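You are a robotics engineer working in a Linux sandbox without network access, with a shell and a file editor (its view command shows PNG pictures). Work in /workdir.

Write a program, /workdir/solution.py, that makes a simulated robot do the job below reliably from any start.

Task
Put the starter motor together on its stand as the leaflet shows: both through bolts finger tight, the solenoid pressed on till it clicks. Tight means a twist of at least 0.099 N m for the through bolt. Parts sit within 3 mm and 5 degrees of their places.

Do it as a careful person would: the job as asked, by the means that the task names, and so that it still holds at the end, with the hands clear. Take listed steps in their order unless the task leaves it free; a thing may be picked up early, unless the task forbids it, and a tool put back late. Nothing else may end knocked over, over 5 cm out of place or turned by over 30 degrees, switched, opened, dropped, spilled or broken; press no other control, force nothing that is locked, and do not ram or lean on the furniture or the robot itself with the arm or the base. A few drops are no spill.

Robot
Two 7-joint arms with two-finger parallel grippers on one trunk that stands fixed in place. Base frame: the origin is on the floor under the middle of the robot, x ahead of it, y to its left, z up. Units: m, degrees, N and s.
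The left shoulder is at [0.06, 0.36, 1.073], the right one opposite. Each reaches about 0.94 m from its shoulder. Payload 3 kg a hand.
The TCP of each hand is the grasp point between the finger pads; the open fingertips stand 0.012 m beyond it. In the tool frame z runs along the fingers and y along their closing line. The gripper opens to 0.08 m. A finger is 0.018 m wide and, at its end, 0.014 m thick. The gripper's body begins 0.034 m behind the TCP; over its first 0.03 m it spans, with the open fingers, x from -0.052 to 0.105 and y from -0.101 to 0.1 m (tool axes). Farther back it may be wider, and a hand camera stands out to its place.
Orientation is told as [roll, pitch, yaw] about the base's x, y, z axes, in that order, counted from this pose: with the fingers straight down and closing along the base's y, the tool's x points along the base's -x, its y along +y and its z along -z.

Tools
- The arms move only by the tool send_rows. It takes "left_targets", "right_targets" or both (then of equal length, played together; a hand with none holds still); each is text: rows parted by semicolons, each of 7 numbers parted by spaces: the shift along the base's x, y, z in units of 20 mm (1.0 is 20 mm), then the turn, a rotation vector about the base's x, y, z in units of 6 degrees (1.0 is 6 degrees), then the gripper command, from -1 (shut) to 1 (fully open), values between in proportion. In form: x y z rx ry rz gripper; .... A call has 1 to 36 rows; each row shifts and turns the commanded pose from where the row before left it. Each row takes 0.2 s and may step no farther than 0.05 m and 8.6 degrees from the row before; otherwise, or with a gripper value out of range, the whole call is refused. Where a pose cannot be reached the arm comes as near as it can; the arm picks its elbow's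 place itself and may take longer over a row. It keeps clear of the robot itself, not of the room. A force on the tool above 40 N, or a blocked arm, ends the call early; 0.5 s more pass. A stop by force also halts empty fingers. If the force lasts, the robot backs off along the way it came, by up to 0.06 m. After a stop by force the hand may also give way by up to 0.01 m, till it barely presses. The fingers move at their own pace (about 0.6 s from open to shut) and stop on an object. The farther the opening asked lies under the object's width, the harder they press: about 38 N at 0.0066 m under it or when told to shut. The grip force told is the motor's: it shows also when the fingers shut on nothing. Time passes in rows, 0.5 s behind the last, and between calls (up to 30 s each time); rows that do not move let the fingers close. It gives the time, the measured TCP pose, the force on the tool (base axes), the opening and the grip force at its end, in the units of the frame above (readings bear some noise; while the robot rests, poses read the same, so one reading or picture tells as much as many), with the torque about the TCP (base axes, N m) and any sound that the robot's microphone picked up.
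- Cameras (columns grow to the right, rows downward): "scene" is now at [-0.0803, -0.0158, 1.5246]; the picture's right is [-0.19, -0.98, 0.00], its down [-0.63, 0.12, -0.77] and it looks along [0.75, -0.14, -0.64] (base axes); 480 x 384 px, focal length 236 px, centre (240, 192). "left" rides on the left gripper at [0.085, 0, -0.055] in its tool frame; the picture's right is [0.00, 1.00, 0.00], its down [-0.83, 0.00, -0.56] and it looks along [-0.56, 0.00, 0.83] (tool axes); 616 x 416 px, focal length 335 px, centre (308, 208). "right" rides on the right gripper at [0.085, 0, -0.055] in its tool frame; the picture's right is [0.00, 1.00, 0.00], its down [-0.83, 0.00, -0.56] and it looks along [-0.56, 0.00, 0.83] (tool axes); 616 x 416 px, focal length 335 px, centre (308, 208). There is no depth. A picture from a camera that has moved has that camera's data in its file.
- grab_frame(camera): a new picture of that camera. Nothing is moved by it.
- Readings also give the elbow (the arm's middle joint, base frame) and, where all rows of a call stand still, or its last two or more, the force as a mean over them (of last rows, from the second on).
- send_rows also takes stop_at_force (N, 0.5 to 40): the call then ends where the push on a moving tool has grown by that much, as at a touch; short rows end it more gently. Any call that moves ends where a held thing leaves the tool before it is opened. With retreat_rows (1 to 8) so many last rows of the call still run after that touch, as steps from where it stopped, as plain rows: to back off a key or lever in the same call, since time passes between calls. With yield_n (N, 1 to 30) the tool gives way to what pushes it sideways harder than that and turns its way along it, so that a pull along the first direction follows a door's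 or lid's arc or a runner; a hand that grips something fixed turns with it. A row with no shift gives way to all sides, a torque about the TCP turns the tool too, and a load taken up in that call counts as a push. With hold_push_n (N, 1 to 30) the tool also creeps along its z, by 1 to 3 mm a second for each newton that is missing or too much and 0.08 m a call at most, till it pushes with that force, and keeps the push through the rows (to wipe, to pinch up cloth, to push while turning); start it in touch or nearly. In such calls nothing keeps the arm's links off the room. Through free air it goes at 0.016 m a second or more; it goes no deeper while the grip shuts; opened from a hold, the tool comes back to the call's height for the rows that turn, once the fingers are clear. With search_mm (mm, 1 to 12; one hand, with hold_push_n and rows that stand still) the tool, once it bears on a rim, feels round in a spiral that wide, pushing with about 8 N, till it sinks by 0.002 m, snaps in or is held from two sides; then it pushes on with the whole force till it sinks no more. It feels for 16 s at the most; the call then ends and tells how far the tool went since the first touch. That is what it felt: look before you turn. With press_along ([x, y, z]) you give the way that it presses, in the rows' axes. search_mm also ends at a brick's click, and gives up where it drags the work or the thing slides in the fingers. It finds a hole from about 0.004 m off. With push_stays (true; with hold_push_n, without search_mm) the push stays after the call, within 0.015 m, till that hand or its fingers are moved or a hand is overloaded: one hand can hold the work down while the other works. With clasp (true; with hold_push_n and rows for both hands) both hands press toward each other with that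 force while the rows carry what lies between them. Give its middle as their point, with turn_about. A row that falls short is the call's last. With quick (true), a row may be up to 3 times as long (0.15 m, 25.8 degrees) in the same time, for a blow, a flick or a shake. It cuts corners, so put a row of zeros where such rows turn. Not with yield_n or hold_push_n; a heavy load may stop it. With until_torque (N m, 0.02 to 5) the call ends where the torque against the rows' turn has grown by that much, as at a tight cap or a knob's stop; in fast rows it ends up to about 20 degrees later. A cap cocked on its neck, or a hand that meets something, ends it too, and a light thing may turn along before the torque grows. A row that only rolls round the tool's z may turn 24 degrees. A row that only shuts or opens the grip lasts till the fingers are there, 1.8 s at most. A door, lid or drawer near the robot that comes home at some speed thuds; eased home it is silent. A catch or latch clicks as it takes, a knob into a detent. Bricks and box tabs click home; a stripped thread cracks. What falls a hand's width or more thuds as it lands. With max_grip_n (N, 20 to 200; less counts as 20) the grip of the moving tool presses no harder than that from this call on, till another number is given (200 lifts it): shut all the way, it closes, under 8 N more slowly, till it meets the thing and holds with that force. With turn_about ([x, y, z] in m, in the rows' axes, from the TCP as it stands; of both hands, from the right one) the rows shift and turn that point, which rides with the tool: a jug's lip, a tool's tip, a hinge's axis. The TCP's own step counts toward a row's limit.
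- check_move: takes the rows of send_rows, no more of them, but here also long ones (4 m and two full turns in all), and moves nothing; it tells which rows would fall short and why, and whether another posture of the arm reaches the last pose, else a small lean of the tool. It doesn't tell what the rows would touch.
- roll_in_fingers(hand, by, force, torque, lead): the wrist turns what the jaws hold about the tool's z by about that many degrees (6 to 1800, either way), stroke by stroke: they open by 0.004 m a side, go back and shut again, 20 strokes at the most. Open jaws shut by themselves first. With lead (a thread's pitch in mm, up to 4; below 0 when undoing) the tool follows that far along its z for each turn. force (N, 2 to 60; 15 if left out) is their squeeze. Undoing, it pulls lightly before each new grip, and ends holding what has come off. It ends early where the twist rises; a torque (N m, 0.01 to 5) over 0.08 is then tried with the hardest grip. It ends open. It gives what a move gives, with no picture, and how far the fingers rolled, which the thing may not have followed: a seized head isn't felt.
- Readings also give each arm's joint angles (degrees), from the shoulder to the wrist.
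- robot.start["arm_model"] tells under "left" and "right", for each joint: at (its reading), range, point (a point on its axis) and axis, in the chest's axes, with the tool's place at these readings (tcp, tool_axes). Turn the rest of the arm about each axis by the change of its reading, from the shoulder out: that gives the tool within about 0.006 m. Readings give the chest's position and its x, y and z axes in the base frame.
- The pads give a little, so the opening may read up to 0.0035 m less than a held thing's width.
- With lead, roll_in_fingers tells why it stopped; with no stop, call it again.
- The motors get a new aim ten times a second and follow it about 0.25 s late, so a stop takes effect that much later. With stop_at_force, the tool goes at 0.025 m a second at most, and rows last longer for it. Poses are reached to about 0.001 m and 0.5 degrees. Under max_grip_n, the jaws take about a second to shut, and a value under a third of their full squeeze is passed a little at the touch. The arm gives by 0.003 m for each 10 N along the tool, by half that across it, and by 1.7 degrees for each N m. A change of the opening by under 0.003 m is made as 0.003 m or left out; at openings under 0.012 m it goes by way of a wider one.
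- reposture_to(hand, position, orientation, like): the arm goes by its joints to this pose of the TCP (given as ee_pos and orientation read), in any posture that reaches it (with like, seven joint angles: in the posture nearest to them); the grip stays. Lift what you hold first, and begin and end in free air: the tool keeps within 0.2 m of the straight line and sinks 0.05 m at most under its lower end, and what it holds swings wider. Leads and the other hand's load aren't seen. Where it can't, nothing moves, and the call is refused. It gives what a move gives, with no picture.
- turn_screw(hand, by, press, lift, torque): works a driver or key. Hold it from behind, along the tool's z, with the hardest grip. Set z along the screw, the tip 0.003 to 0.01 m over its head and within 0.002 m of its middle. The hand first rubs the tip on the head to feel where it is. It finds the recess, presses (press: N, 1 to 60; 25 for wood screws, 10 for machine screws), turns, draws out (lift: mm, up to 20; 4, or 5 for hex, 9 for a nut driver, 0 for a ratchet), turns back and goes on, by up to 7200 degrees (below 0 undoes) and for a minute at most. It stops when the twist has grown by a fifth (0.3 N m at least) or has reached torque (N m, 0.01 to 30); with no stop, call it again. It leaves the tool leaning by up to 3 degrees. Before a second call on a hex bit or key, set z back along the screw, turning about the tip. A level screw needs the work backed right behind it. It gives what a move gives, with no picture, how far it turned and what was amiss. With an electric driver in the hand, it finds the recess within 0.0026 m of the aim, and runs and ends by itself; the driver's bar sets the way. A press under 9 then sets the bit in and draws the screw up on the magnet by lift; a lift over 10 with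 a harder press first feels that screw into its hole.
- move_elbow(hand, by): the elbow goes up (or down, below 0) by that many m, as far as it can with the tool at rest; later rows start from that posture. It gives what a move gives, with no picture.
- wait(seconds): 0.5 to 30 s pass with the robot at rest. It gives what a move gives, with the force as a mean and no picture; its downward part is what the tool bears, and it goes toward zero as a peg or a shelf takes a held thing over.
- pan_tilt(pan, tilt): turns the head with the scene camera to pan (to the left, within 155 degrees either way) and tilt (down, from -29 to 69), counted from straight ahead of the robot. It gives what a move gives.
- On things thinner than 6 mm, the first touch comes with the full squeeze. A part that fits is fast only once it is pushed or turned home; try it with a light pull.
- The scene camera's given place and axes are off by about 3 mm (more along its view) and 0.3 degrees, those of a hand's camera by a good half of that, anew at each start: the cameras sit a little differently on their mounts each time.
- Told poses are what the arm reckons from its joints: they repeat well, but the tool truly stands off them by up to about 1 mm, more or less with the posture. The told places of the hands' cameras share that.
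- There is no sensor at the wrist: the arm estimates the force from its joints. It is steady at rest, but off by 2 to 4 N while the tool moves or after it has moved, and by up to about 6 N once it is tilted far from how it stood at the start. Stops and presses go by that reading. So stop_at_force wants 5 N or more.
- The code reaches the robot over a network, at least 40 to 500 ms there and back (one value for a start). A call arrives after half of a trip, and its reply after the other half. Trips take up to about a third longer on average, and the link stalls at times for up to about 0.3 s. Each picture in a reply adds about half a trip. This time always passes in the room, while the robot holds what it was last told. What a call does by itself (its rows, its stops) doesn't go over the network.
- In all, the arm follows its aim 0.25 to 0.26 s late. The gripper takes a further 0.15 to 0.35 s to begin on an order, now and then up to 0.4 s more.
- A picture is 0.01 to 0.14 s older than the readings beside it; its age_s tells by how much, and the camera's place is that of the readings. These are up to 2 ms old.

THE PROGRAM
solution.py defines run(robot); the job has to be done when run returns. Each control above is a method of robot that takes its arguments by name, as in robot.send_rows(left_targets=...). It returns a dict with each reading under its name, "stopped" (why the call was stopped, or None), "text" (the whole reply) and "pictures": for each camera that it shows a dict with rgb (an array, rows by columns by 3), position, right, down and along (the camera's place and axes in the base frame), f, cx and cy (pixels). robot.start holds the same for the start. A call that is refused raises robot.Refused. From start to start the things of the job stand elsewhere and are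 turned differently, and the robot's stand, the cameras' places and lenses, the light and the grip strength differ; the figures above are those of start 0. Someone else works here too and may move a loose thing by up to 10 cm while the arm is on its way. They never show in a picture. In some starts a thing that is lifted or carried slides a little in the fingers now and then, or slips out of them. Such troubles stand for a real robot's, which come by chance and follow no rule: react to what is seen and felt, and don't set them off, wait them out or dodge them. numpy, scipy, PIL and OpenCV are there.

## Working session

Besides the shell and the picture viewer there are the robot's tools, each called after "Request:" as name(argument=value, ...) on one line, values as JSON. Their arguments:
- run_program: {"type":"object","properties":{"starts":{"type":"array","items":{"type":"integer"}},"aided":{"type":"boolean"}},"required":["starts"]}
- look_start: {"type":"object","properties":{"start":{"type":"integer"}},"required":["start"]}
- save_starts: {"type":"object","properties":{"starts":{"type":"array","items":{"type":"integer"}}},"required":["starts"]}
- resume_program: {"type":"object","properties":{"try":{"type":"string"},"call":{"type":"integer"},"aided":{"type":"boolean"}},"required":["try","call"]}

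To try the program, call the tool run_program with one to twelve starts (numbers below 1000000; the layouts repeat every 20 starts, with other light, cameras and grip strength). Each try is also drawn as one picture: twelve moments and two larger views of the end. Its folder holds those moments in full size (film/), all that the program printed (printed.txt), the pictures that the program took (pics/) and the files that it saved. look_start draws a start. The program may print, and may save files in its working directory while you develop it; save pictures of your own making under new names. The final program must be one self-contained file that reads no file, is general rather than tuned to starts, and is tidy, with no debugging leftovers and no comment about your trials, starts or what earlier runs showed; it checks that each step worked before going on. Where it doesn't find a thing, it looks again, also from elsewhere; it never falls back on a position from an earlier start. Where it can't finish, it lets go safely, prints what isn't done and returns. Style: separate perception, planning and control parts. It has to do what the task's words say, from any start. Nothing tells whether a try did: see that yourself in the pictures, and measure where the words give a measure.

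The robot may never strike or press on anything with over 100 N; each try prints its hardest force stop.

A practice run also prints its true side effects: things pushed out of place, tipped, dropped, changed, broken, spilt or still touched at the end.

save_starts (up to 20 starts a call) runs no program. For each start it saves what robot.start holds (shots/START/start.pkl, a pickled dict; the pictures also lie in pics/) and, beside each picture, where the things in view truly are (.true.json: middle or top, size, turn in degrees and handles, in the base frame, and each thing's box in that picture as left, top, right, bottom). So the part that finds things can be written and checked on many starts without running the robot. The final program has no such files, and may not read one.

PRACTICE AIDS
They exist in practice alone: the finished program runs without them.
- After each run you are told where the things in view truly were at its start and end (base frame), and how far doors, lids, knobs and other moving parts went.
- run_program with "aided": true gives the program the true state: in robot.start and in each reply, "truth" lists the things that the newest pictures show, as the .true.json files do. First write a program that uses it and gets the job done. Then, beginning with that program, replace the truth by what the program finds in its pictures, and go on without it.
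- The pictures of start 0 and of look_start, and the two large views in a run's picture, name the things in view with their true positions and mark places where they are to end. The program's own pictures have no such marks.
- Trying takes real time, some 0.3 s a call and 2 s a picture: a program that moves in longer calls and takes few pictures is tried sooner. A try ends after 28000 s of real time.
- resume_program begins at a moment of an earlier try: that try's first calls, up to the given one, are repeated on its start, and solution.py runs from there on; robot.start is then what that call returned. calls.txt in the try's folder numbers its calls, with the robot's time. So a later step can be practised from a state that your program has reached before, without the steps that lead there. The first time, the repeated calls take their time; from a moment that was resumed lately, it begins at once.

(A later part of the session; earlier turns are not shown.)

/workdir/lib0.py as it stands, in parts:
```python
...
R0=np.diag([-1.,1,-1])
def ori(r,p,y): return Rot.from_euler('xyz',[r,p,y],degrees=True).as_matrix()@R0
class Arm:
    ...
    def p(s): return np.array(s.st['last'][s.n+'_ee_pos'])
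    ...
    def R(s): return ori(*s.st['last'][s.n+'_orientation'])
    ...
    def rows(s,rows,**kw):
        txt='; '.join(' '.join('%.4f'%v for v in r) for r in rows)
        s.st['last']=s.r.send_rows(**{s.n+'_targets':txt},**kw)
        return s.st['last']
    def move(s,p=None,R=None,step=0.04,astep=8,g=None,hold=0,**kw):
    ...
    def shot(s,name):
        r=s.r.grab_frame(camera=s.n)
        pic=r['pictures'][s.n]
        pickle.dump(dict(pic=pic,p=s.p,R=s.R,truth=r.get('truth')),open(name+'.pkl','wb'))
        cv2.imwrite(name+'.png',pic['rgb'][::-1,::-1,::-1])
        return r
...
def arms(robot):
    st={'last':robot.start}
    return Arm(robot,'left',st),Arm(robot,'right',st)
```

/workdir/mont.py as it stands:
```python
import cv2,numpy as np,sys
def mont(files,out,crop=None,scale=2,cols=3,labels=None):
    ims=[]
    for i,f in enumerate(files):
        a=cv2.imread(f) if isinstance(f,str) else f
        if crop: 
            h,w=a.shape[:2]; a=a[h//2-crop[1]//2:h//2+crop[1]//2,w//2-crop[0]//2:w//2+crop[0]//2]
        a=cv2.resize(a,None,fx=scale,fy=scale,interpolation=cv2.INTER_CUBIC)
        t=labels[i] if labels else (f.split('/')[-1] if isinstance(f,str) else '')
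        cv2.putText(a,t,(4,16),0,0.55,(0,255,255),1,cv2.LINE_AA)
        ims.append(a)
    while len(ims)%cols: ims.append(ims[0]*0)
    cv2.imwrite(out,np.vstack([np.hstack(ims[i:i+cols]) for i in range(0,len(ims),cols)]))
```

Request:
run_program(starts=[0], aided=true)

```text
start 0: the program ran to its end; ended at 27 s after 20 calls; force stops 0; side effects: none; picture: runs/005_start0/film.png
truly, at the start (base frame, m): pinion drive middle [0.632, 0.039, 0.763], turned -73.0 degrees; ring gear middle [0.625, 0.135, 0.752], turned -65.0 degrees; planet carrier middle [0.86, 0.06, 0.79], turned -90.0 degrees; planet gear middle [0.647, -0.058, 0.746], turned -114.0 degrees; planet gear middle [0.646, -0.137, 0.746], turned -81.0 degrees; gear cover middle [0.759, 0.185, 0.749], turned -62.0 degrees; armature middle [0.86, 0.14, 0.798], turned -90.0 degrees; field yoke middle [0.79, -0.313, 0.774], turned -78.0 degrees; brush holder middle [0.754, 0.044, 0.748], turned -117.0 degrees; end cover middle [0.727, -0.399, 0.755], turned -88.0 degrees; through bolt middle [0.857, -0.36, 0.812], turned -90.0 degrees; through bolt middle [0.863, -0.415, 0.812], turned -90.0 degrees; solenoid middle [0.651, -0.316, 0.777], turned -65.0 degrees
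truly, at the end (base frame, m): pinion drive middle [0.632, 0.039, 0.763], turned -73.0 degrees; ring gear middle [0.625, 0.135, 0.752], turned -65.0 degrees; planet carrier middle [0.86, 0.06, 0.79], turned -90.0 degrees; planet gear middle [0.647, -0.058, 0.746], turned -114.0 degrees; planet gear middle [0.646, -0.137, 0.746], turned -81.0 degrees; planet gear middle [0.592, -0.172, 0.746], turned -63.0 degrees; gear cover middle [0.759, 0.185, 0.749], turned -62.0 degrees; armature middle [0.86, 0.14, 0.798], turned -90.0 degrees; field yoke middle [0.79, -0.313, 0.774], turned -78.0 degrees; brush holder middle [0.754, 0.044, 0.748], turned -117.0 degrees; end cover middle [0.727, -0.399, 0.755], turned -88.0 degrees; solenoid plunger middle [0.86, -0.305, 0.77], turned -90.0 degrees; through bolt middle [0.857, -0.36, 0.812], turned -90.0 degrees; through bolt middle [0.863, -0.415, 0.812], turned -90.0 degrees; solenoid middle [0.651, -0.316, 0.777], turned -65.0 degrees; starter nose housing middle [0.77, -0.142, 0.79], turned -90.0 degrees
[0.56   0.0997 1.1497] [22.9, -6.0, -6.2, 121.6, 50.3, 60.6, -98.1]
[ 0.5809 -0.1392  1.0505] 0.08 [-19.7, 5.7, 43.7, 116.5, -4.6, 59.4, 26.2]
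[ 0.5796 -0.1398  1.0494] 0.0197 [-19.7, 5.4, 43.7, 116.9, -4.4, 59.2, 26.1]
[ 0.5792 -0.1401  1.0504] 0.0197 [-28.8, 6.4, 53.1, 116.7, -6.1, 59.6, -62.5]
[ 0.5799 -0.14    1.0506] 0.0797 [-28.7, 6.6, 53.1, 116.6, -6.3, 59.7, -62.9]
[ 0.5801 -0.1401  1.0496] 0.0397 [-28.7, 6.7, 53.0, 116.7, -6.3, 59.5, -62.4]
[ 0.5801 -0.1397  1.0506] 0.0397 [-24.5, 6.1, 48.6, 116.6, -5.4, 59.6, -18.4]
```

```bash
cd /workdir; cat > handview.py <<'EOF'
import pickle,numpy as np,cv2
d='runs/005_start0/'
outs=[]
def ortho(i,plane,off,rng,s=4000):
    pic=pickle.load(open(d+f'hand{i}.pkl','rb'))['pic']; p,R,w=pickle.load(open(d+f'handpose{i}.pkl','rb'))
    a=np.arange(rng[0],rng[1],1/s); z=np.arange(rng[2],rng[3],1/s)
    A,Z=np.meshgrid(a,z)
    T=np.stack([A,A*0+off,Z],-1) if plane=='x' else np.stack([A*0+off,A,Z],-1)
    P=T@R.T+p-pic['position']
    u=P@pic['right']/(P@pic['along'])*pic['f']+pic['cx']-.5; v=P@pic['down']/(P@pic['along'])*pic['f']+pic['cy']-.5
    im=cv2.remap(pic['rgb'][...,::-1].copy(),u.astype('f4'),v.astype('f4'),cv2.INTER_CUBIC)
    for t in np.arange(-0.2,0.2,0.02):
        x=int((t-rng[0])*s); y=int((t-rng[2])*s)
        for t2 in np.arange(-0.2,0.2,0.01):
            cv2.circle(im,(x,int((t2-rng[2])*s)),1,(0,255,0),-1)
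        cv2.putText(im,'%d'%round(t*1000),(x-10,12),0,0.4,(0,255,255)); cv2.putText(im,'%d'%round(t*1000),(0,y+4),0,0.4,(0,255,255))
    return im
r=(-0.12,0.12,-0.12,0.03)
cv2.imwrite('v/a.png',np.vstack([np.hstack([ortho(0,'x',0.04,r),ortho(1,'x',0.0,r)]),np.hstack([ortho(2,'y',0,r),ortho(3,'y',0,r)])]))
EOF
python3 handview.py
```

```text
(no output)
```

View /workdir/v/a.png

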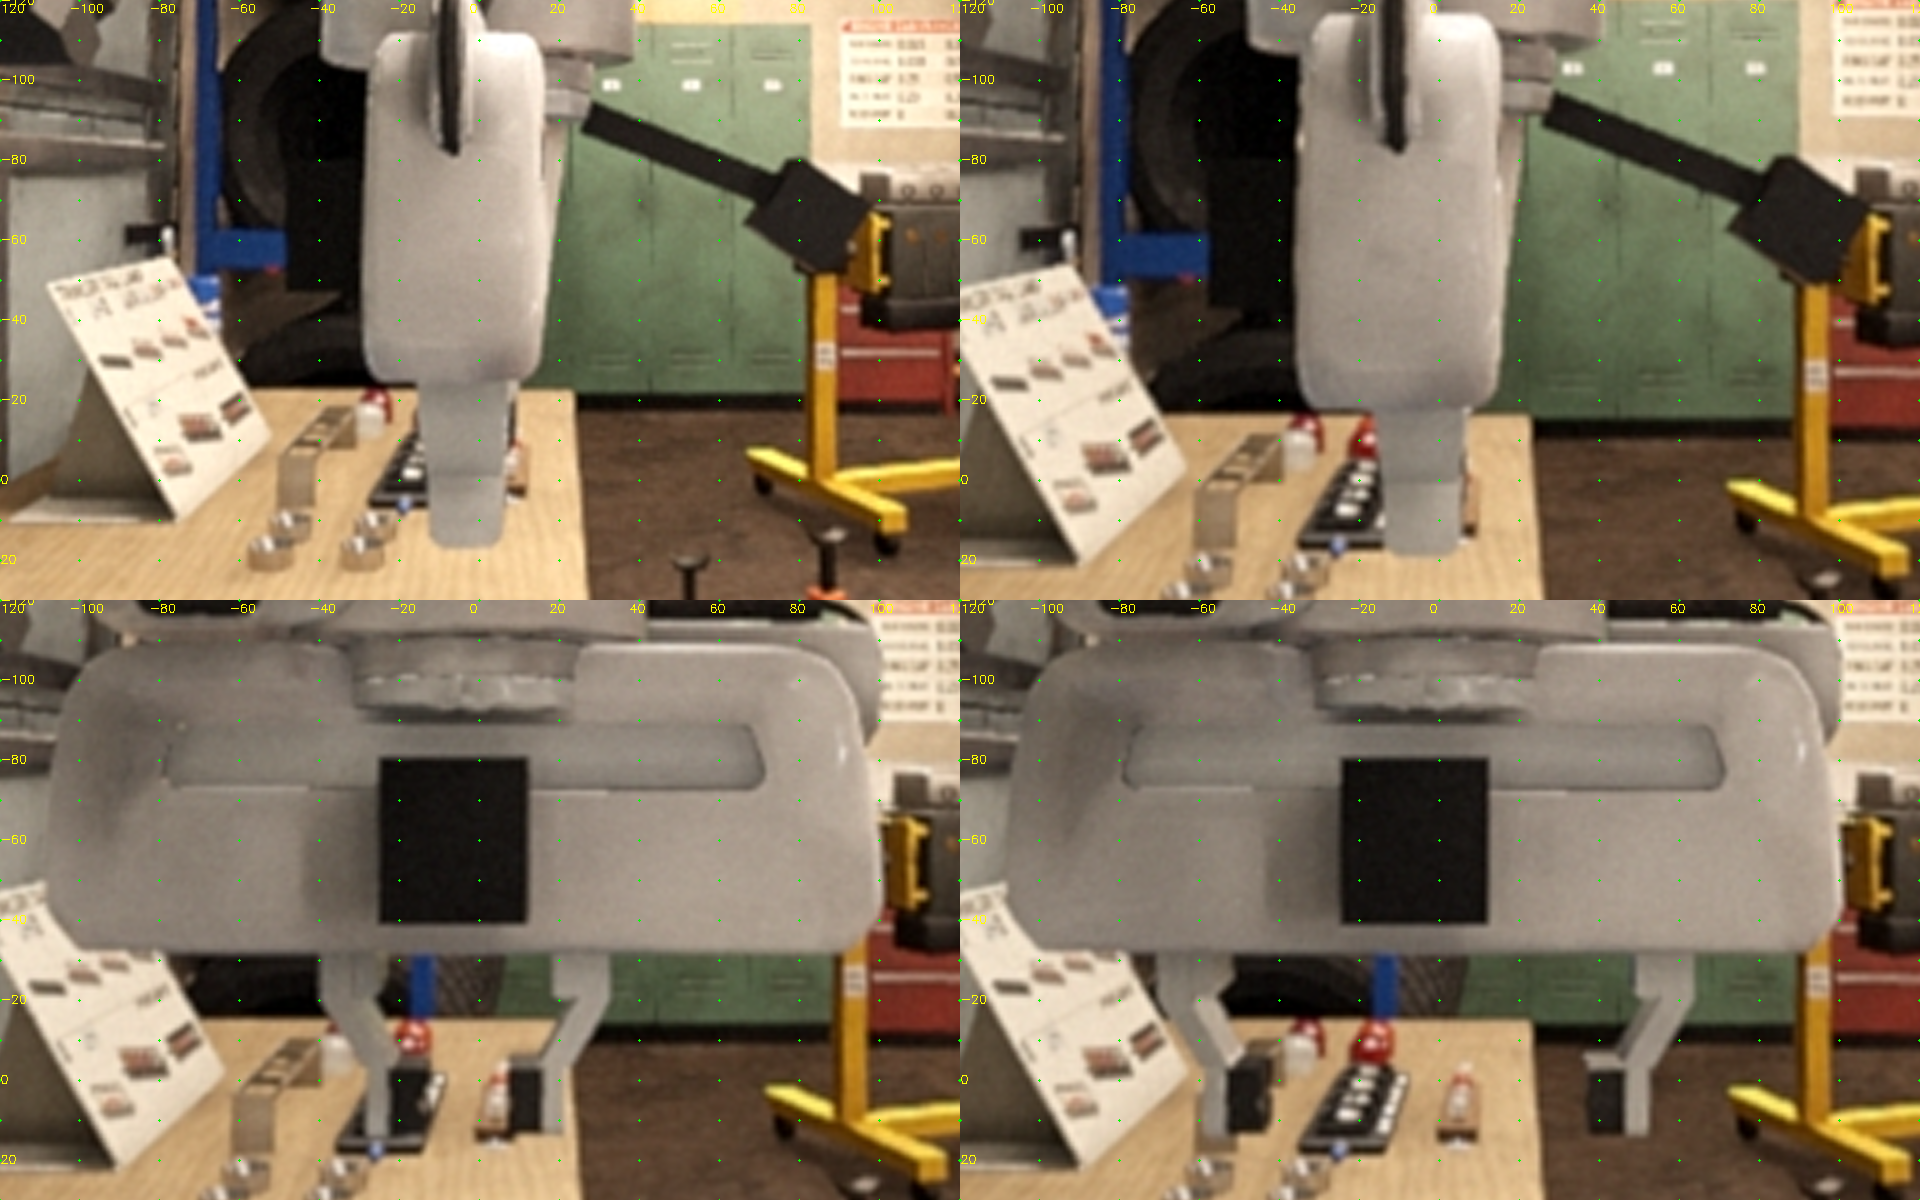

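```bash
cd /workdir
cat > prof.py <<'EOF'
import pickle,numpy as np,cv2,sys
from scipy.optimize import minimize
from scipy.ndimage import map_coordinates, maximum_filter
class V:
    def __init__(s,f):
        pic=pickle.load(open(f,'rb'))['pic']; s.pic=pic
        s.A=np.array([pic['right'],pic['down'],pic['along']]); s.o=np.array(pic['position']); s.f=pic['f']; s.c=np.array([pic['cx'],pic['cy']])-.5
        g=cv2.GaussianBlur(np.sqrt(pic['rgb'].astype('f4')+8),(0,0),0.6)
        s.gx=cv2.Sobel(g,cv2.CV_32F,1,0,ksize=1); s.gy=cv2.Sobel(g,cv2.CV_32F,0,1,ksize=1)
    def pr(s,P):
        q=(P-s.o)@s.A.T; return q[...,:2]/q[...,2:]*s.f+s.c
    def score(s,x,y,r,z):
        r=np.asarray(r,float)[...,None]; z=np.asarray(z,float)[...,None]; a=np.linspace(0,2*np.pi,90,endpoint=False)
        f=lambda a:np.stack(np.broadcast_arrays(x+r*np.cos(a),y+r*np.sin(a),z+0*a),-1)
        u=s.pr(f(a)); t=s.pr(f(a+.01))-u; t/=np.linalg.norm(t,axis=-1,keepdims=True)
        sh=u.shape[:-1]; U=u.reshape(-1,90,2).astype('f4')
        gx=cv2.remap(s.gx,U[...,0],U[...,1],cv2.INTER_LINEAR).reshape(*sh,3); gy=cv2.remap(s.gy,U[...,0],U[...,1],cv2.INTER_LINEAR).reshape(*sh,3)
        g=np.linalg.norm(gx*t[...,1:]-gy*t[...,:1],axis=-1)
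        return np.sqrt(g).mean(-1)
def prof(f,x,y,r0,z0,H,rmax,base=0.74,n=12):
    v=V(f)
    best=max(((v.score(x+a,y+b,r0,base+z0),x+a,y+b) for a in np.arange(-.004,.0041,.0004) for b in np.arange(-.004,.0041,.0004)))
    o=minimize(lambda p:-v.score(p[0]/1e3,p[1]/1e3,p[2]/1e3,base+z0),[best[1]*1e3,best[2]*1e3,r0*1e3],method='Nelder-Mead',options=dict(initial_simplex=np.array([best[1]*1e3,best[2]*1e3,r0*1e3])+np.vstack([np.zeros(3),np.eye(3)*.3])))
    x1,y1,r1=o.x/1e3
    print(f.split('/')[-1],'off %.1f %.1f r %.2f'%((x1-x)*1e3,(y1-y)*1e3,r1*1e3))
    r=np.arange(0.0015,rmax,0.0001); z=np.arange(-0.003,H+0.003,0.00015)
    S=np.vstack([v.score(x1,y1,r,base+zz+0*r) for zz in z])
    pk=np.argwhere((S==maximum_filter(S,(11,7))))
    pk=sorted(pk,key=lambda p:-S[tuple(p)])[:n]
    print('   ',' '.join('(%.1f,%.1f:%.2f)'%(r[j]*1e3,z[i]*1e3,S[i,j]) for i,j in pk))
    return S
if __name__=='__main__':
    d='runs/004_start0/'
    for a in [('ring',.625,.135,.030,.0245,.0245,.032),('pinion',.632,.039,.0125,.046,.046,.022),('pinionb',.632,.039,.0125,.046,.046,.022),('planet',.647,-.058,.003,.013,.013,.011),('brush',.754,.044,.0135,.016,.016,.032),('cover',.759,.185,.0105,.019,.019,.035),('coverb',.759,.185,.0105,.019,.019,.035),('arm',.86,.14,.0125,.099,.111,.025),('carrier',.86,.06,.021,.08,.096,.023),('sol',.651,-.316,.019,.064,.074,.024),('solb',.651,-.316,.019,.064,.074,.024),('end',.727,-.399,.030,.021,.03,.032),('yoke',.79,-.313,.030,.068,.068,.032),('hous0',.77,-.12,.0335,.091,.091,.036),('hous2',.77,-.12,.0335,.091,.091,.036),('hous0',.77,-.178,.0255,.091,.091,.028)]:
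        prof(d+a[0]+'.pkl',*a[1:])
EOF
python3 prof.py
```

```text
ring.pkl off 2.6 0.7 r 30.16
    (30.2,24.4:2.31) (6.6,3.3:2.19) (5.9,1.3:1.90) (22.6,24.7:1.68) (1.5,11.4:1.49) (7.9,5.7:1.38) (30.3,1.6:1.37) (4.3,-2.0:1.22) (20.4,27.4:1.20) (3.3,8.7:1.17) (1.7,15.0:1.15) (21.2,20.2:1.09)
pinion.pkl off 1.6 -0.0 r 13.04
    (6.5,43.8:2.76) (8.6,46.6:2.08) (13.0,46.0:1.82) (3.8,47.5:1.56) (2.4,48.9:1.53) (19.8,32.2:1.53) (9.2,40.2:1.47) (18.6,35.1:1.42) (4.9,41.1:1.37) (3.2,31.9:1.36) (3.5,39.3:1.34) (18.8,30.0:1.32)
pinionb.pkl off 2.5 -0.6 r 13.08
    (1.5,45.7:2.59) (4.7,44.5:2.49) (1.5,43.3:2.06) (5.8,47.4:1.90) (1.5,48.9:1.85) (1.5,22.3:1.74) (3.6,42.6:1.74) (3.7,24.0:1.70) (8.0,46.3:1.60) (8.8,46.2:1.59) (20.1,32.2:1.54) (13.1,46.0:1.52)
planet.pkl off 2.1 -0.2 r 3.04
    (3.0,13.0:2.54) (9.4,3.3:1.37) (7.7,-2.1:1.36) (8.7,12.3:1.30) (6.1,8.4:1.16) (1.5,0.6:1.15) (4.9,1.9:1.15) (4.6,15.9:1.13) (3.0,4.6:1.13) (3.9,-3.0:1.08) (3.2,-2.6:1.04) (7.4,6.6:1.03)
brush.pkl off 1.8 0.2 r 13.52
    (13.5,16.0:2.19) (23.0,15.7:1.83) (29.9,6.9:1.36) (1.5,0.3:1.21) (26.4,12.3:1.21) (1.6,2.5:1.18) (23.1,7.5:1.17) (10.5,12.1:1.12) (2.7,3.7:1.11) (7.4,8.7:1.10) (7.0,8.2:1.10) (29.4,3.0:1.09)
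cover.pkl off -1.0 -2.2 r 9.96
    (2.0,10.6:1.30) (2.4,16.9:1.30) (1.5,15.6:1.29) (4.3,21.9:1.23) (3.2,18.4:1.23) (34.2,10.2:1.18) (34.9,9.1:1.18) (10.0,18.9:1.18) (28.6,15.7:1.14) (32.3,12.7:1.10) (7.5,21.9:1.10) (4.7,6.7:1.10)
coverb.pkl off 3.8 -2.8 r 10.02
    (1.5,19.5:1.63) (3.9,16.8:1.60) (4.4,21.6:1.54) (1.5,14.7:1.53) (10.0,19.0:1.44) (9.0,19.5:1.40) (12.1,20.4:1.38) (7.2,16.8:1.37) (2.8,20.7:1.37) (31.4,9.3:1.33) (14.3,19.2:1.33) (8.5,16.3:1.28)
arm.pkl off 6.4 -0.8 r 13.11
    (13.1,99.0:1.97) (1.5,107.2:1.83) (16.5,83.5:1.61) (2.0,110.1:1.54) (16.3,71.4:1.47) (3.0,110.4:1.47) (1.5,95.2:1.47) (4.7,108.4:1.46) (12.3,69.9:1.43) (11.6,68.2:1.43) (8.9,67.6:1.42) (10.0,69.3:1.42)
carrier.pkl off -1.7 1.5 r 19.93
    (1.5,90.7:2.16) (20.2,84.0:1.85) (19.9,79.9:1.65) (22.9,82.5:1.39) (1.5,69.9:1.36) (1.5,74.8:1.30) (6.3,72.4:1.27) (12.5,86.8:1.26) (6.3,67.2:1.21) (5.4,67.5:1.20) (11.6,87.3:1.20) (14.1,95.4:1.18)
sol.pkl off 1.1 0.2 r 17.97
    (1.5,46.9:1.96) (21.0,60.4:1.87) (2.4,48.9:1.79) (1.5,74.5:1.76) (18.0,64.0:1.54) (1.8,51.4:1.54) (2.9,39.4:1.54) (1.5,42.6:1.50) (1.5,72.0:1.43) (4.1,41.4:1.39) (3.0,53.8:1.36) (1.5,9.0:1.35)
solb.pkl off 1.1 -0.3 r 18.05
    (4.5,69.3:1.86) (1.5,69.7:1.85) (1.5,68.4:1.84) (1.5,56.1:1.69) (1.5,50.5:1.62) (21.1,60.6:1.56) (4.3,67.3:1.51) (9.0,71.4:1.49) (6.3,72.3:1.47) (18.0,64.0:1.46) (5.8,58.3:1.44) (7.7,72.7:1.44)
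end.pkl off 1.5 0.2 r 30.23
    (30.2,21.0:1.99) (10.9,29.4:1.54) (9.0,31.9:1.37) (3.7,9.0:1.20) (2.6,16.8:1.10) (11.2,21.4:1.07) (2.3,6.7:1.00) (13.9,25.9:1.00) (1.5,12.0:0.99) (5.9,12.1:0.94) (8.0,24.6:0.94) (1.5,5.4:0.94)
yoke.pkl off 2.1 0.4 r 30.31
    (30.3,67.9:1.71) (26.9,68.7:1.64) (29.6,69.1:1.54) (27.8,70.9:1.52) (1.5,13.8:1.40) (29.0,-3.0:1.29) (29.5,65.8:1.28) (30.2,1.3:1.24) (28.5,66.7:1.20) (28.5,64.0:1.16) (3.4,17.2:1.14) (1.8,18.3:1.09)
hous0.pkl off 2.0 2.1 r 33.42
    (1.7,72.3:1.57) (7.2,61.9:1.41) (8.5,63.7:1.35) (33.3,88.5:1.33) (10.9,67.0:1.32) (27.3,93.3:1.31) (33.4,91.0:1.30) (22.0,84.3:1.27) (22.5,86.2:1.26) (3.9,75.1:1.23) (1.5,53.5:1.22) (1.5,69.3:1.22)
hous2.pkl off 2.9 -1.5 r 33.66
    (1.5,77.5:1.50) (33.8,90.1:1.48) (33.5,87.0:1.42) (10.5,58.0:1.36) (29.9,89.4:1.35) (32.8,84.6:1.33) (1.5,36.9:1.32) (2.6,41.4:1.31) (26.4,93.9:1.30) (33.8,83.2:1.27) (1.9,39.7:1.27) (31.2,87.9:1.24)
hous0.pkl off 2.9 1.2 r 25.49
    (24.7,88.6:1.68) (1.7,92.1:1.50) (3.8,84.0:1.47) (1.8,88.2:1.47) (25.5,91.0:1.47) (24.1,87.0:1.43) (2.3,81.3:1.41) (5.4,85.0:1.38) (21.2,91.2:1.22) (23.4,89.8:1.21) (27.0,85.8:1.20) (19.2,93.9:1.14)
```

```bash
cd /workdir; cat > body.py <<'EOF'
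def err(A,p,R,tag=''):
    print(tag,'t %.1f'%A.st['last']['time_s'],np.round((A.p-p)*1e3,1),np.round(Rot.from_matrix(A.R@R.T).as_rotvec(degrees=True),2),'F',A.F,A.st['last'][A.n+'_joint angles'],A.st['last']['stopped'])
def run(robot):
    L,R=arms(robot)
    Z=[0]*6+[1]
    p=np.array([0.77,-0.12,0.95]); Q=ori(0,0,20)
    R.move(p+[0,0,.08],Q); R.move(p,Q); err(R,p,Q,'first')
    R.rows([Z]); err(R,p,Q,'zero')
    R.rows([Z]*4); err(R,p,Q,'zero4')
    for i in range(3): R.move(p,Q); err(R,p,Q,'corr')
    for d in (.0003,.0003,.0003,-.0003,-.0003,-.0003):
        R.rows([[d/.02,0,0,0,0,0,1]]); err(R,p,Q,'dx %.4f'%d)
    for d in (.0003,.0003,.0003,-.0003,-.0003,-.0003):
        R.rows([[0,d/.02,0,0,0,0,1]]); err(R,p,Q,'dy %.4f'%d)
    for d in (-.01,-.01,-.01,.03):
        R.rows([[0,0,d/.02,0,0,0,1]]); err(R,p,Q,'dz %.4f'%d)
    # touch the table with shut fingers
    p=np.array([0.58,-0.42,0.775]); Q=ori(0,0,0)
    R.move([0.58,-0.42,0.98],Q,g=-1); R.move(p,Q); R.move(p,Q); err(R,p,Q,'over table')
    r=R.move(p-[0,0,.03],Q,step=.004,stop_at_force=6); err(R,p,Q,'touch'); print(r['text'][:60], [k for k in r if k not in robot.start])
    R.rows([[0]*6+[-1]]*3); err(R,p,Q,'rest')
    R.rows([[0,0,-.05,0,0,0,-1]]); err(R,p,Q,'1mm')
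    R.rows([[0,0,-.05,0,0,0,-1]]); err(R,p,Q,'1mm')
    R.rows([[0,0,.5,0,0,0,-1]]); err(R,p,Q,'up10')
    r=R.rows([[0]*6+[-1]]*10,hold_push_n=10); err(R,p,Q,'push'); print([(k,r[k]) for k in r if k not in robot.start and k!='truth'])
    R.rows([[0]*6+[-1]]*3); err(R,p,Q,'rest')
    r=R.rows([[0]*6+[-1]]*3,hold_push_n=10,search_mm=3); err(R,p,Q,'search'); print([(k,r[k]) for k in r if k not in robot.start and k!='truth'])
    R.move([0.55,-0.42,1.0],Q)
    # left arm, leaning, camera outward
    def lean(az,t,flip): return Rot.from_euler('z',az,degrees=True).as_matrix()@Rot.from_euler('y',-t,degrees=True).as_matrix()@Rot.from_euler('z',flip,degrees=True).as_matrix()@R0
    L.move([0.65,0.1,1.0],lean(-30,0,90)); L.move([0.65,0.1,1.0],lean(-34,25,180))
    Q=lean(-34,25,180)
    for z in (1.02,0.95,0.88):
        p=np.array([0.77,-0.12,z]); L.move(p,Q); err(L,p,Q,'left'); L.move(p,Q); err(L,p,Q,' corr'); L.move(p,Q); err(L,p,Q,' corr'); L.shot('flip%d'%round(z*100))
    print(robot.check_move(left_targets='5 0 0 0 0 0 1')['text'])
    L.move(p+[0,0,.1],Q)
EOF
cat lib0.py body.py > solution.py
```

```text
(no output)
```

Request:
run_program(starts=[0], aided=true)

```text
start 0: the program ran to its end; ended at 65 s after 51 calls; force stops 1, the hardest at 40 N; side effects: none; picture: runs/006_start0/film.png
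truly, at the start (base frame, m): pinion drive middle [0.632, 0.039, 0.763], turned -73.0 degrees; ring gear middle [0.625, 0.135, 0.752], turned -65.0 degrees; planet carrier middle [0.86, 0.06, 0.79], turned -90.0 degrees; planet gear middle [0.647, -0.058, 0.746], turned -114.0 degrees; planet gear middle [0.646, -0.137, 0.746], turned -81.0 degrees; gear cover middle [0.759, 0.185, 0.749], turned -62.0 degrees; armature middle [0.86, 0.14, 0.798], turned -90.0 degrees; field yoke middle [0.79, -0.313, 0.774], turned -78.0 degrees; brush holder middle [0.754, 0.044, 0.748], turned -117.0 degrees; end cover middle [0.727, -0.399, 0.755], turned -88.0 degrees; through bolt middle [0.857, -0.36, 0.812], turned -90.0 degrees; through bolt middle [0.863, -0.415, 0.812], turned -90.0 degrees; solenoid middle [0.651, -0.316, 0.777], turned -65.0 degrees
truly, at the end (base frame, m): pinion drive middle [0.632, 0.039, 0.763], turned -73.0 degrees; ring gear middle [0.625, 0.135, 0.752], turned -65.0 degrees; planet carrier middle [0.86, 0.06, 0.79], turned -90.0 degrees; planet gear middle [0.647, -0.058, 0.746], turned -114.0 degrees; planet gear middle [0.646, -0.137, 0.746], turned -81.0 degrees; planet gear middle [0.592, -0.172, 0.746], turned -63.0 degrees; gear cover middle [0.759, 0.185, 0.749], turned -62.0 degrees; armature middle [0.86, 0.14, 0.798], turned -90.0 degrees; field yoke middle [0.79, -0.313, 0.774], turned -78.0 degrees; brush holder middle [0.754, 0.044, 0.748], turned -117.0 degrees; end cover middle [0.727, -0.399, 0.755], turned -88.0 degrees; solenoid plunger middle [0.86, -0.305, 0.77], turned -90.0 degrees; through bolt middle [0.863, -0.415, 0.812], turned -90.0 degrees; solenoid middle [0.651, -0.316, 0.777], turned -65.0 degrees; starter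 nose housing middle [0.77, -0.142, 0.79], turned -90.0 degrees; leaflet middle [1.043, 0.102, 0.873], turned -98.0 degrees
 37.8 [ -0.7  -0.6 -14.2] [ 0.1 -0.2  0. ] F [ 1.  -1.4  0.5] [-24.3, 31.8, 14.7, 129.8, -22.1, 20.5, 9.1] None
push t 40.6 [ -0.6   0.  -22.3] [0.  0.1 0. ] F [-2.3 -0.3  9.2] [-23.6, 33.0, 14.0, 129.1, -22.4, 20.2, 9.5] None
[('left_mean force', [0.62, -1.2, -0.77]), ('right_mean force', [-1.91, -0.41, 7.93]), ("right joints allow a turn about the tool's z of", [170.0, -250.0])]
rest t 41.9 [ -0.6   0.  -22.3] [0.  0.1 0. ] F [-2.3 -0.3  9.1] [-23.6, 33.0, 14.0, 129.1, -22.4, 20.2, 9.5] None
search t 44.9 [  0.2   0.9 -22.3] [ 0.   0.3 -0.1] F [ 0.7 -1.2  1.2] [-23.3, 33.1, 13.9, 128.9, -22.3, 20.5, 9.6] stopped in row 3 (right hand): the force on the tool passed its limit at 40 N (the readings are from after the stop); the commanded pose is now the measured one
[('left_mean force', [0.62, -1.18, -0.71]), ('right_mean force', [-2.75, -1.1, 10.24]), ("right joints allow a turn about the tool's z of", [170.0, -250.0]), ('the right tool went since the first touch', [0.0008, 0.0011, 0.0]), ('stops so far', '1, the hardest at 40 N'), ('stopped in row 3 (right hand)', 'the force on the tool passed its limit at 40 N (the readings are from after the stop); the commanded pose is now the measured one')]
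left t 55.2 [-115.3  209.5  -20. ] [ 0.7  -0.26 -3.66] F [ 1.3 -0.8  0.6] [94.9, 65.6, -89.7, 113.7, 89.0, 66.2, 119.2] None
 corr t 56.2 [-115.3  209.6  -20. ] [ 0.7  -0.26 -3.66] F [ 1.2 -0.8  0.7] [94.9, 65.6, -89.7, 113.7, 88.9, 66.2, 119.1] None
 corr t 57.2 [-110.9  198.5  -17.3] [ 0.04 -1.15 -5.16] F [-0.2 -0.4  3. ] [94.3, 74.2, -93.8, 112.5, 96.2, 73.5, 118.6] None
left t 58.5 [-104.1  182.6   47.6] [ 0.06 -1.56 -6.12] F [ 1.7 -1.2  1.1] [93.0, 60.5, -84.5, 110.0, 86.4, 60.4, 118.7] None
 corr t 59.5 [-98.8 174.9  44.4] [-0.58 -2.08 -6.6 ] F [ 1.3 -0.6 -0.3] [92.7, 66.7, -87.2, 108.7, 92.0, 64.9, 118.4] None
 corr t 60.4 [-98.7 172.7  44.1] [-0.58 -2.08 -6.6 ] F [ 1.3 -1.4  0.6] [92.6, 66.7, -87.0, 108.4, 91.9, 64.8, 118.7] None
left t 61.6 [-95.4 166.8 108.9] [-0.58 -2.08 -6.6 ] F [ 1.9 -0.8  0.9] [91.6, 63.0, -83.6, 107.3, 89.1, 60.8, 119.2] None
 corr t 62.6 [-94.8 165.2 108. ] [-0.63 -2.42 -7.01] F [ 1.  -2.1  0.6] [91.8, 65.0, -84.6, 107.3, 91.0, 62.1, 118.7] None
 corr t 63.5 [-93.9 164.3 108. ] [-0.63 -2.43 -6.91] F [ 1.4 -2.1  0.8] [91.7, 65.0, -84.5, 107.0, 90.9, 62.1, 118.9] None
left hand would fall short: row 1 (row 1: joint 7 at its end (1 is at the shoulder); short by 0.094 m and 0.0 degrees; another posture of the arm reaches the last pose)
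```

```bash
cd /workdir; cat runs/006_start0/printed.txt | cut -c1-400
```

```text
first t 5.5 [ 0.3 -0.7  1.1] [0.  0.  0.3] F [1.2 0.4 1.1] [0.5, 47.2, 27.4, 70.3, -21.4, 67.5, 8.2] None
zero t 6.5 [ 0.3 -1.1  0.6] [0.  0.  0.3] F [1.3 1.1 0.8] [0.5, 47.1, 27.4, 70.4, -21.4, 67.4, 8.2] None
zero4 t 8.0 [ 0.3 -1.1  0.6] [0.  0.  0.3] F [1.4 1.1 0.8] [0.5, 47.1, 27.4, 70.4, -21.4, 67.4, 8.2] None
corr t 8.9 [-0.6  0.2 -0.5] [ 0.   0.  -0.2] F [ 0.9 -1.3  1.4] [0.6, 47.1, 27.3, 70.6, -21.4, 67.2, 8.8] None
corr t 9.9 [ 0.4 -0.1  0.5] [ 0.   0.  -0.2] F [ 0.9 -1.   0. ] [0.7, 47.2, 27.3, 70.2, -21.3, 67.5, 8.7] None
corr t 10.8 [ 0.4 -0.2  0.4] [0.  0.  0.3] F [ 0.9 -1.   0.2] [0.6, 47.2, 27.4, 70.2, -21.4, 67.5, 8.2] None
dx 0.0003 t 11.7 [ 0.4 -0.1  0.4] [0.  0.  0.3] F [ 0.9 -1.   0.1] [0.6, 47.2, 27.4, 70.2, -21.4, 67.5, 8.2] None
dx 0.0003 t 12.7 [ 0.4 -0.1  0.4] [0.  0.  0.3] F [ 1.  -1.   0.1] [0.6, 47.2, 27.4, 70.2, -21.4, 67.5, 8.2] None
dx 0.0003 t 13.6 [ 0.4 -0.2  0.4] [0.  0.  0.3] F [ 0.9 -1.   0.2] [0.6, 47.2, 27.4, 70.2, -21.4, 67.5, 8.2] None
dx -0.0003 t 14.6 [ 0.4 -0.1  0.4] [0.  0.  0.3] F [ 1.  -1.1  0.2] [0.6, 47.2, 27.4, 70.2, -21.4, 67.5, 8.2] None
dx -0.0003 t 15.5 [ 0.4 -0.1  0.4] [0.  0.  0.3] F [ 0.9 -0.9  0.2] [0.6, 47.2, 27.4, 70.2, -21.4, 67.5, 8.2] None
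dx -0.0003 t 16.4 [ 0.4 -0.1  0.4] [0.  0.  0.3] F [ 0.9 -1.1  0.2] [0.6, 47.2, 27.4, 70.2, -21.4, 67.5, 8.2] None
dy 0.0003 t 17.4 [ 0.4 -0.1  0.4] [0.  0.  0.3] F [ 1.  -1.   0.1] [0.6, 47.2, 27.4, 70.2, -21.4, 67.5, 8.2] None
dy 0.0003 t 18.3 [ 0.4 -0.1  0.4] [0.  0.  0.3] F [ 0.9 -1.1  0.1] [0.6, 47.2, 27.4, 70.2, -21.4, 67.5, 8.2] None
dy 0.0003 t 19.3 [-0.3  1.1 -0.2] [0.  0.  0.3] F [ 1.9 -0.6  0.1] [0.7, 47.2, 27.4, 70.4, -21.4, 67.3, 8.4] None
dy -0.0003 t 20.2 [-0.3  1.1 -0.2] [0.  0.  0.3] F [ 1.9 -0.9  0.2] [0.7, 47.2, 27.4, 70.4, -21.4, 67.3, 8.4] None
dy -0.0003 t 21.2 [-0.4  0.2 -0.7] [0.  0.  0.3] F [ 1.5 -0.2  0.9] [0.5, 47.1, 27.4, 70.6, -21.4, 67.2, 8.3] None
dy -0.0003 t 22.1 [-0.4  0.2 -0.6] [0.  0.  0.3] F [ 1.5 -0.1  1. ] [0.5, 47.1, 27.4, 70.6, -21.4, 67.2, 8.3] None
dz -0.0100 t 23.0 [ 0.2  0.1 -9.7] [0.  0.  0.3] F [0.4 0.  1.2] [0.7, 47.8, 27.1, 70.8, -21.6, 66.4, 8.4] None
dz -0.0100 t 23.9 [ -0.4   0.2 -20.5] [-0.03  0.09  0.3 ] F [1.1 0.1 1.9] [0.8, 48.4, 26.8, 71.3, -21.8, 65.3, 8.5] None
dz -0.0100 t 24.9 [  0.    0.2 -29.1] [0.  0.  0.3] F [ 0.2 -1.2  0.1] [0.8, 48.9, 26.6, 71.6, -21.9, 64.3, 8.6] None
dz 0.0300 t 26.0 [-0.7 -0.6 -0.3] [ 0.1  -0.28  0.3 ] F [ 1.5  0.2 -0.6] [0.6, 46.7, 26.9, 71.2, -21.0, 66.5, 8.2] None
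over table t 31.4 [-0.3 -1.  -0.2] [ 0.2 -0.3  0. ] F [0.3 0.5 0.9] [-25.6, 29.8, 16.2, 130.4, -21.1, 21.9, 8.3] None
stopped stopped in row 8 (right hand): the force on the tool changed by as much as was asked; the commanded pose now lies on the row's line, as far along as the tool got
touch t 33.7 [ -0.3  -0.3 -22.2] [ 0.1 -0.2  0. ] F [ 0.6 -0.5  1.1] [-23.8, 33.0, 14.1, 129.2, -22.6, 19.8, 9.6] stopped in row 8 (right hand): the force on the tool changed by as much as was asked; the commanded pose now lies on the row's line, as far along as the tool got
time_s: 33.7
left_ee_pos: [0.5465, 0.244, 1.0559]
left_orien ["right joints allow a turn about the tool's z of", 'stopped in row 8 (right hand)']
rest t 35.0 [ -0.3  -0.4 -22.2] [ 0.1 -0.2  0. ] F [ 0.6 -0.3  1.1] [-23.8, 33.0, 14.1, 129.2, -22.6, 19.8, 9.5] None
1mm t 36.0 [ -0.3  -0.4 -22.2] [ 0.1 -0.2  0. ] F [-0.2 -0.4  3.5] [-23.7, 33.0, 14.1, 129.2, -22.7, 19.8, 9.6] None
1mm t 36.9 [ -0.2  -0.4 -22.2] [ 0.  -0.1  0. ] F [-1.1 -0.4  6.5] [-23.7, 33.1, 14.0, 129.2, -22.7, 19.8, 9.6] None
up10 t 37.8 [ -0.7  -0.6 -14.2] [ 0.1 -0.2  0. ] F [ 1.  -1.4  0.5] [-24.3, 31.8, 14.7, 129.8, -22.1, 20.5, 9.1] None
push t 40.6 [ -0.6   0.  -22.3] [0.  0.1 0. ] F [-2.3 -0.3  9.2] [-23.6, 33.0, 14.0, 129.1, -22.4, 20.2, 9.5] None
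[('left_mean force', [0.62, -1.2, -0.77]), ('right_mean force', [-1.91, -0.41, 7.93]), ("right joints allow a turn about the tool's z of", [170.0, -250.0])]
rest t 41.9 [ -0.6   0.  -22.3] [0.  0.1 0. ] F [-2.3 -0.3  9.1] [-23.6, 33.0, 14.0, 129.1, -22.4, 20.2, 9.5] None
search t 44.9 [  0.2   0.9 -22.3] [ 0.   0.3 -0.1] F [ 0.7 -1.2  1.2] [-23.3, 33.1, 13.9, 128.9, -22.3, 20.5, 9.6] stopped in row 3 (right hand): the force on the tool passed its limit at 40 N (the readings are from after the stop); the commanded pose is now the measured one
[('left_mean force', [0.62, -1.18, -0.71]), ('right_mean force', [-2.75, -1.1, 10.24]), ("right joints allow a turn about the tool's z of", [170.0, -250.0]), ('the right tool went since the first touch', [0.0008, 0.0011, 0.0]), ('stops so far', '1, the hardest at 40 N'), ('stopped in row 3 (right hand)', 'the force on the tool passed its limit at 40 N (the readings are from after the stop); the co
left t 55.2 [-115.3  209.5  -20. ] [ 0.7  -0.26 -3.66] F [ 1.3 -0.8  0.6] [94.9, 65.6, -89.7, 113.7, 89.0, 66.2, 119.2] None
 corr t 56.2 [-115.3  209.6  -20. ] [ 0.7  -0.26 -3.66] F [ 1.2 -0.8  0.7] [94.9, 65.6, -89.7, 113.7, 88.9, 66.2, 119.1] None
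 corr t 57.2 [-110.9  198.5  -17.3] [ 0.04 -1.15 -5.16] F [-0.2 -0.4  3. ] [94.3, 74.2, -93.8, 112.5, 96.2, 73.5, 118.6] None
left t 58.5 [-104.1  182.6   47.6] [ 0.06 -1.56 -6.12] F [ 1.7 -1.2  1.1] [93.0, 60.5, -84.5, 110.0, 86.4, 60.4, 118.7] None
 corr t 59.5 [-98.8 174.9  44.4] [-0.58 -2.08 -6.6 ] F [ 1.3 -0.6 -0.3] [92.7, 66.7, -87.2, 108.7, 92.0, 64.9, 118.4] None
 corr t 60.4 [-98.7 172.7  44.1] [-0.58 -2.08 -6.6 ] F [ 1.3 -1.4  0.6] [92.6, 66.7, -87.0, 108.4, 91.9, 64.8, 118.7] None
left t 61.6 [-95.4 166.8 108.9] [-0.58 -2.08 -6.6 ] F [ 1.9 -0.8  0.9] [91.6, 63.0, -83.6, 107.3, 89.1, 60.8, 119.2] None
 corr t 62.6 [-94.8 165.2 108. ] [-0.63 -2.42 -7.01] F [ 1.  -2.1  0.6] [91.8, 65.0, -84.6, 107.3, 91.0, 62.1, 118.7] None
 corr t 63.5 [-93.9 164.3 108. ] [-0.63 -2.43 -6.91] F [ 1.4 -2.1  0.8] [91.7, 65.0, -84.5, 107.0, 90.9, 62.1, 118.9] None
left hand would fall short: row 1 (row 1: joint 7 at its end (1 is at the shoulder); short by 0.094 m and 0.0 degrees; another posture of the arm reaches the last pose)
```

```bash
cd /workdir
python3 -c "
from mont import *
import pickle
ims=[]
for f in ['runs/004_start0/hous0.pkl','runs/004_start0/leafA.pkl','runs/005_start0/self1.pkl','runs/005_start0/self4.pkl']:
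    a=pickle.load(open(f,'rb'))['pic']['rgb'][...,::-1]
    a=(255*(a/255.)**0.55).astype('u1')
    ims.append(a[290:416,90:526].copy())
mont(ims,'v/a.png',None,3,1)"
```

```text
(no output)
```

View /workdir/v/a.png

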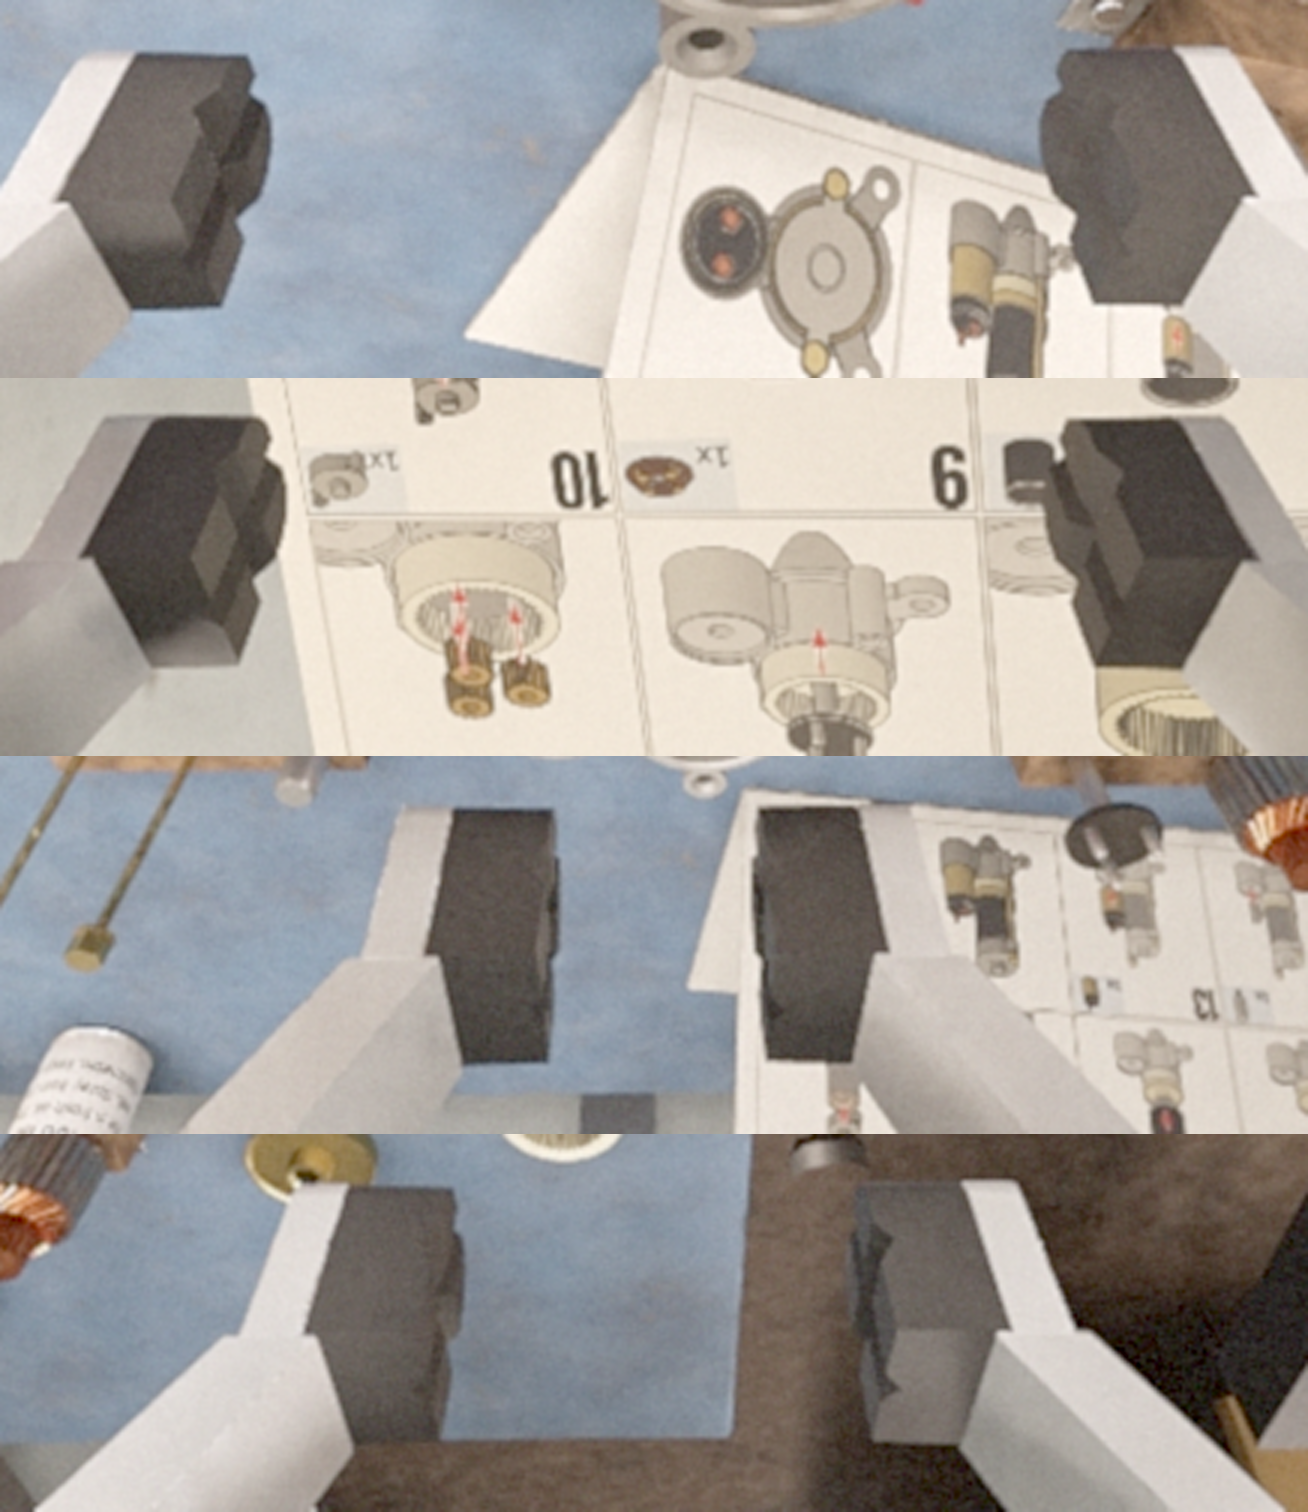

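Request:
save_starts(starts=[20,21,22,23,24,25,26,27,28,29,30,31,32,33,34,35,36,37,38,39])

```text
shots/20: start.pkl, pics/000_scene.true.json, pics/000_right.true.json, pics/000_left.true.json
shots/21: start.pkl, pics/000_scene.true.json, pics/000_right.true.json, pics/000_left.true.json
shots/22: start.pkl, pics/000_scene.true.json, pics/000_right.true.json, pics/000_left.true.json
shots/23: start.pkl, pics/000_scene.true.json, pics/000_right.true.json, pics/000_left.true.json
shots/24: start.pkl, pics/000_scene.true.json, pics/000_right.true.json, pics/000_left.true.json
shots/25: start.pkl, pics/000_scene.true.json, pics/000_right.true.json, pics/000_left.true.json
shots/26: start.pkl, pics/000_scene.true.json, pics/000_right.true.json, pics/000_left.true.json
shots/27: start.pkl, pics/000_scene.true.json, pics/000_right.true.json, pics/000_left.true.json
shots/28: start.pkl, pics/000_scene.true.json, pics/000_right.true.json, pics/000_left.true.json
shots/29: start.pkl, pics/000_scene.true.json, pics/000_right.true.json, pics/000_left.true.json
shots/30: start.pkl, pics/000_scene.true.json, pics/000_right.true.json, pics/000_left.true.json
shots/31: start.pkl, pics/000_scene.true.json, pics/000_right.true.json, pics/000_left.true.json
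shots/32: start.pkl, pics/000_scene.true.json, pics/000_right.true.json, pics/000_left.true.json
shots/33: start.pkl, pics/000_scene.true.json, pics/000_right.true.json, pics/000_left.true.json
shots/34: start.pkl, pics/000_scene.true.json, pics/000_right.true.json, pics/000_left.true.json
shots/35: start.pkl, pics/000_scene.true.json, pics/000_right.true.json, pics/000_left.true.json
shots/36: start.pkl, pics/000_scene.true.json, pics/000_right.true.json, pics/000_left.true.json
shots/37: start.pkl, pics/000_scene.true.json, pics/000_right.true.json, pics/000_left.true.json
shots/38: start.pkl, pics/000_scene.true.json, pics/000_right.true.json, pics/000_left.true.json
shots/39: start.pkl, pics/000_scene.true.json, pics/000_right.true.json, pics/000_left.true.json
```

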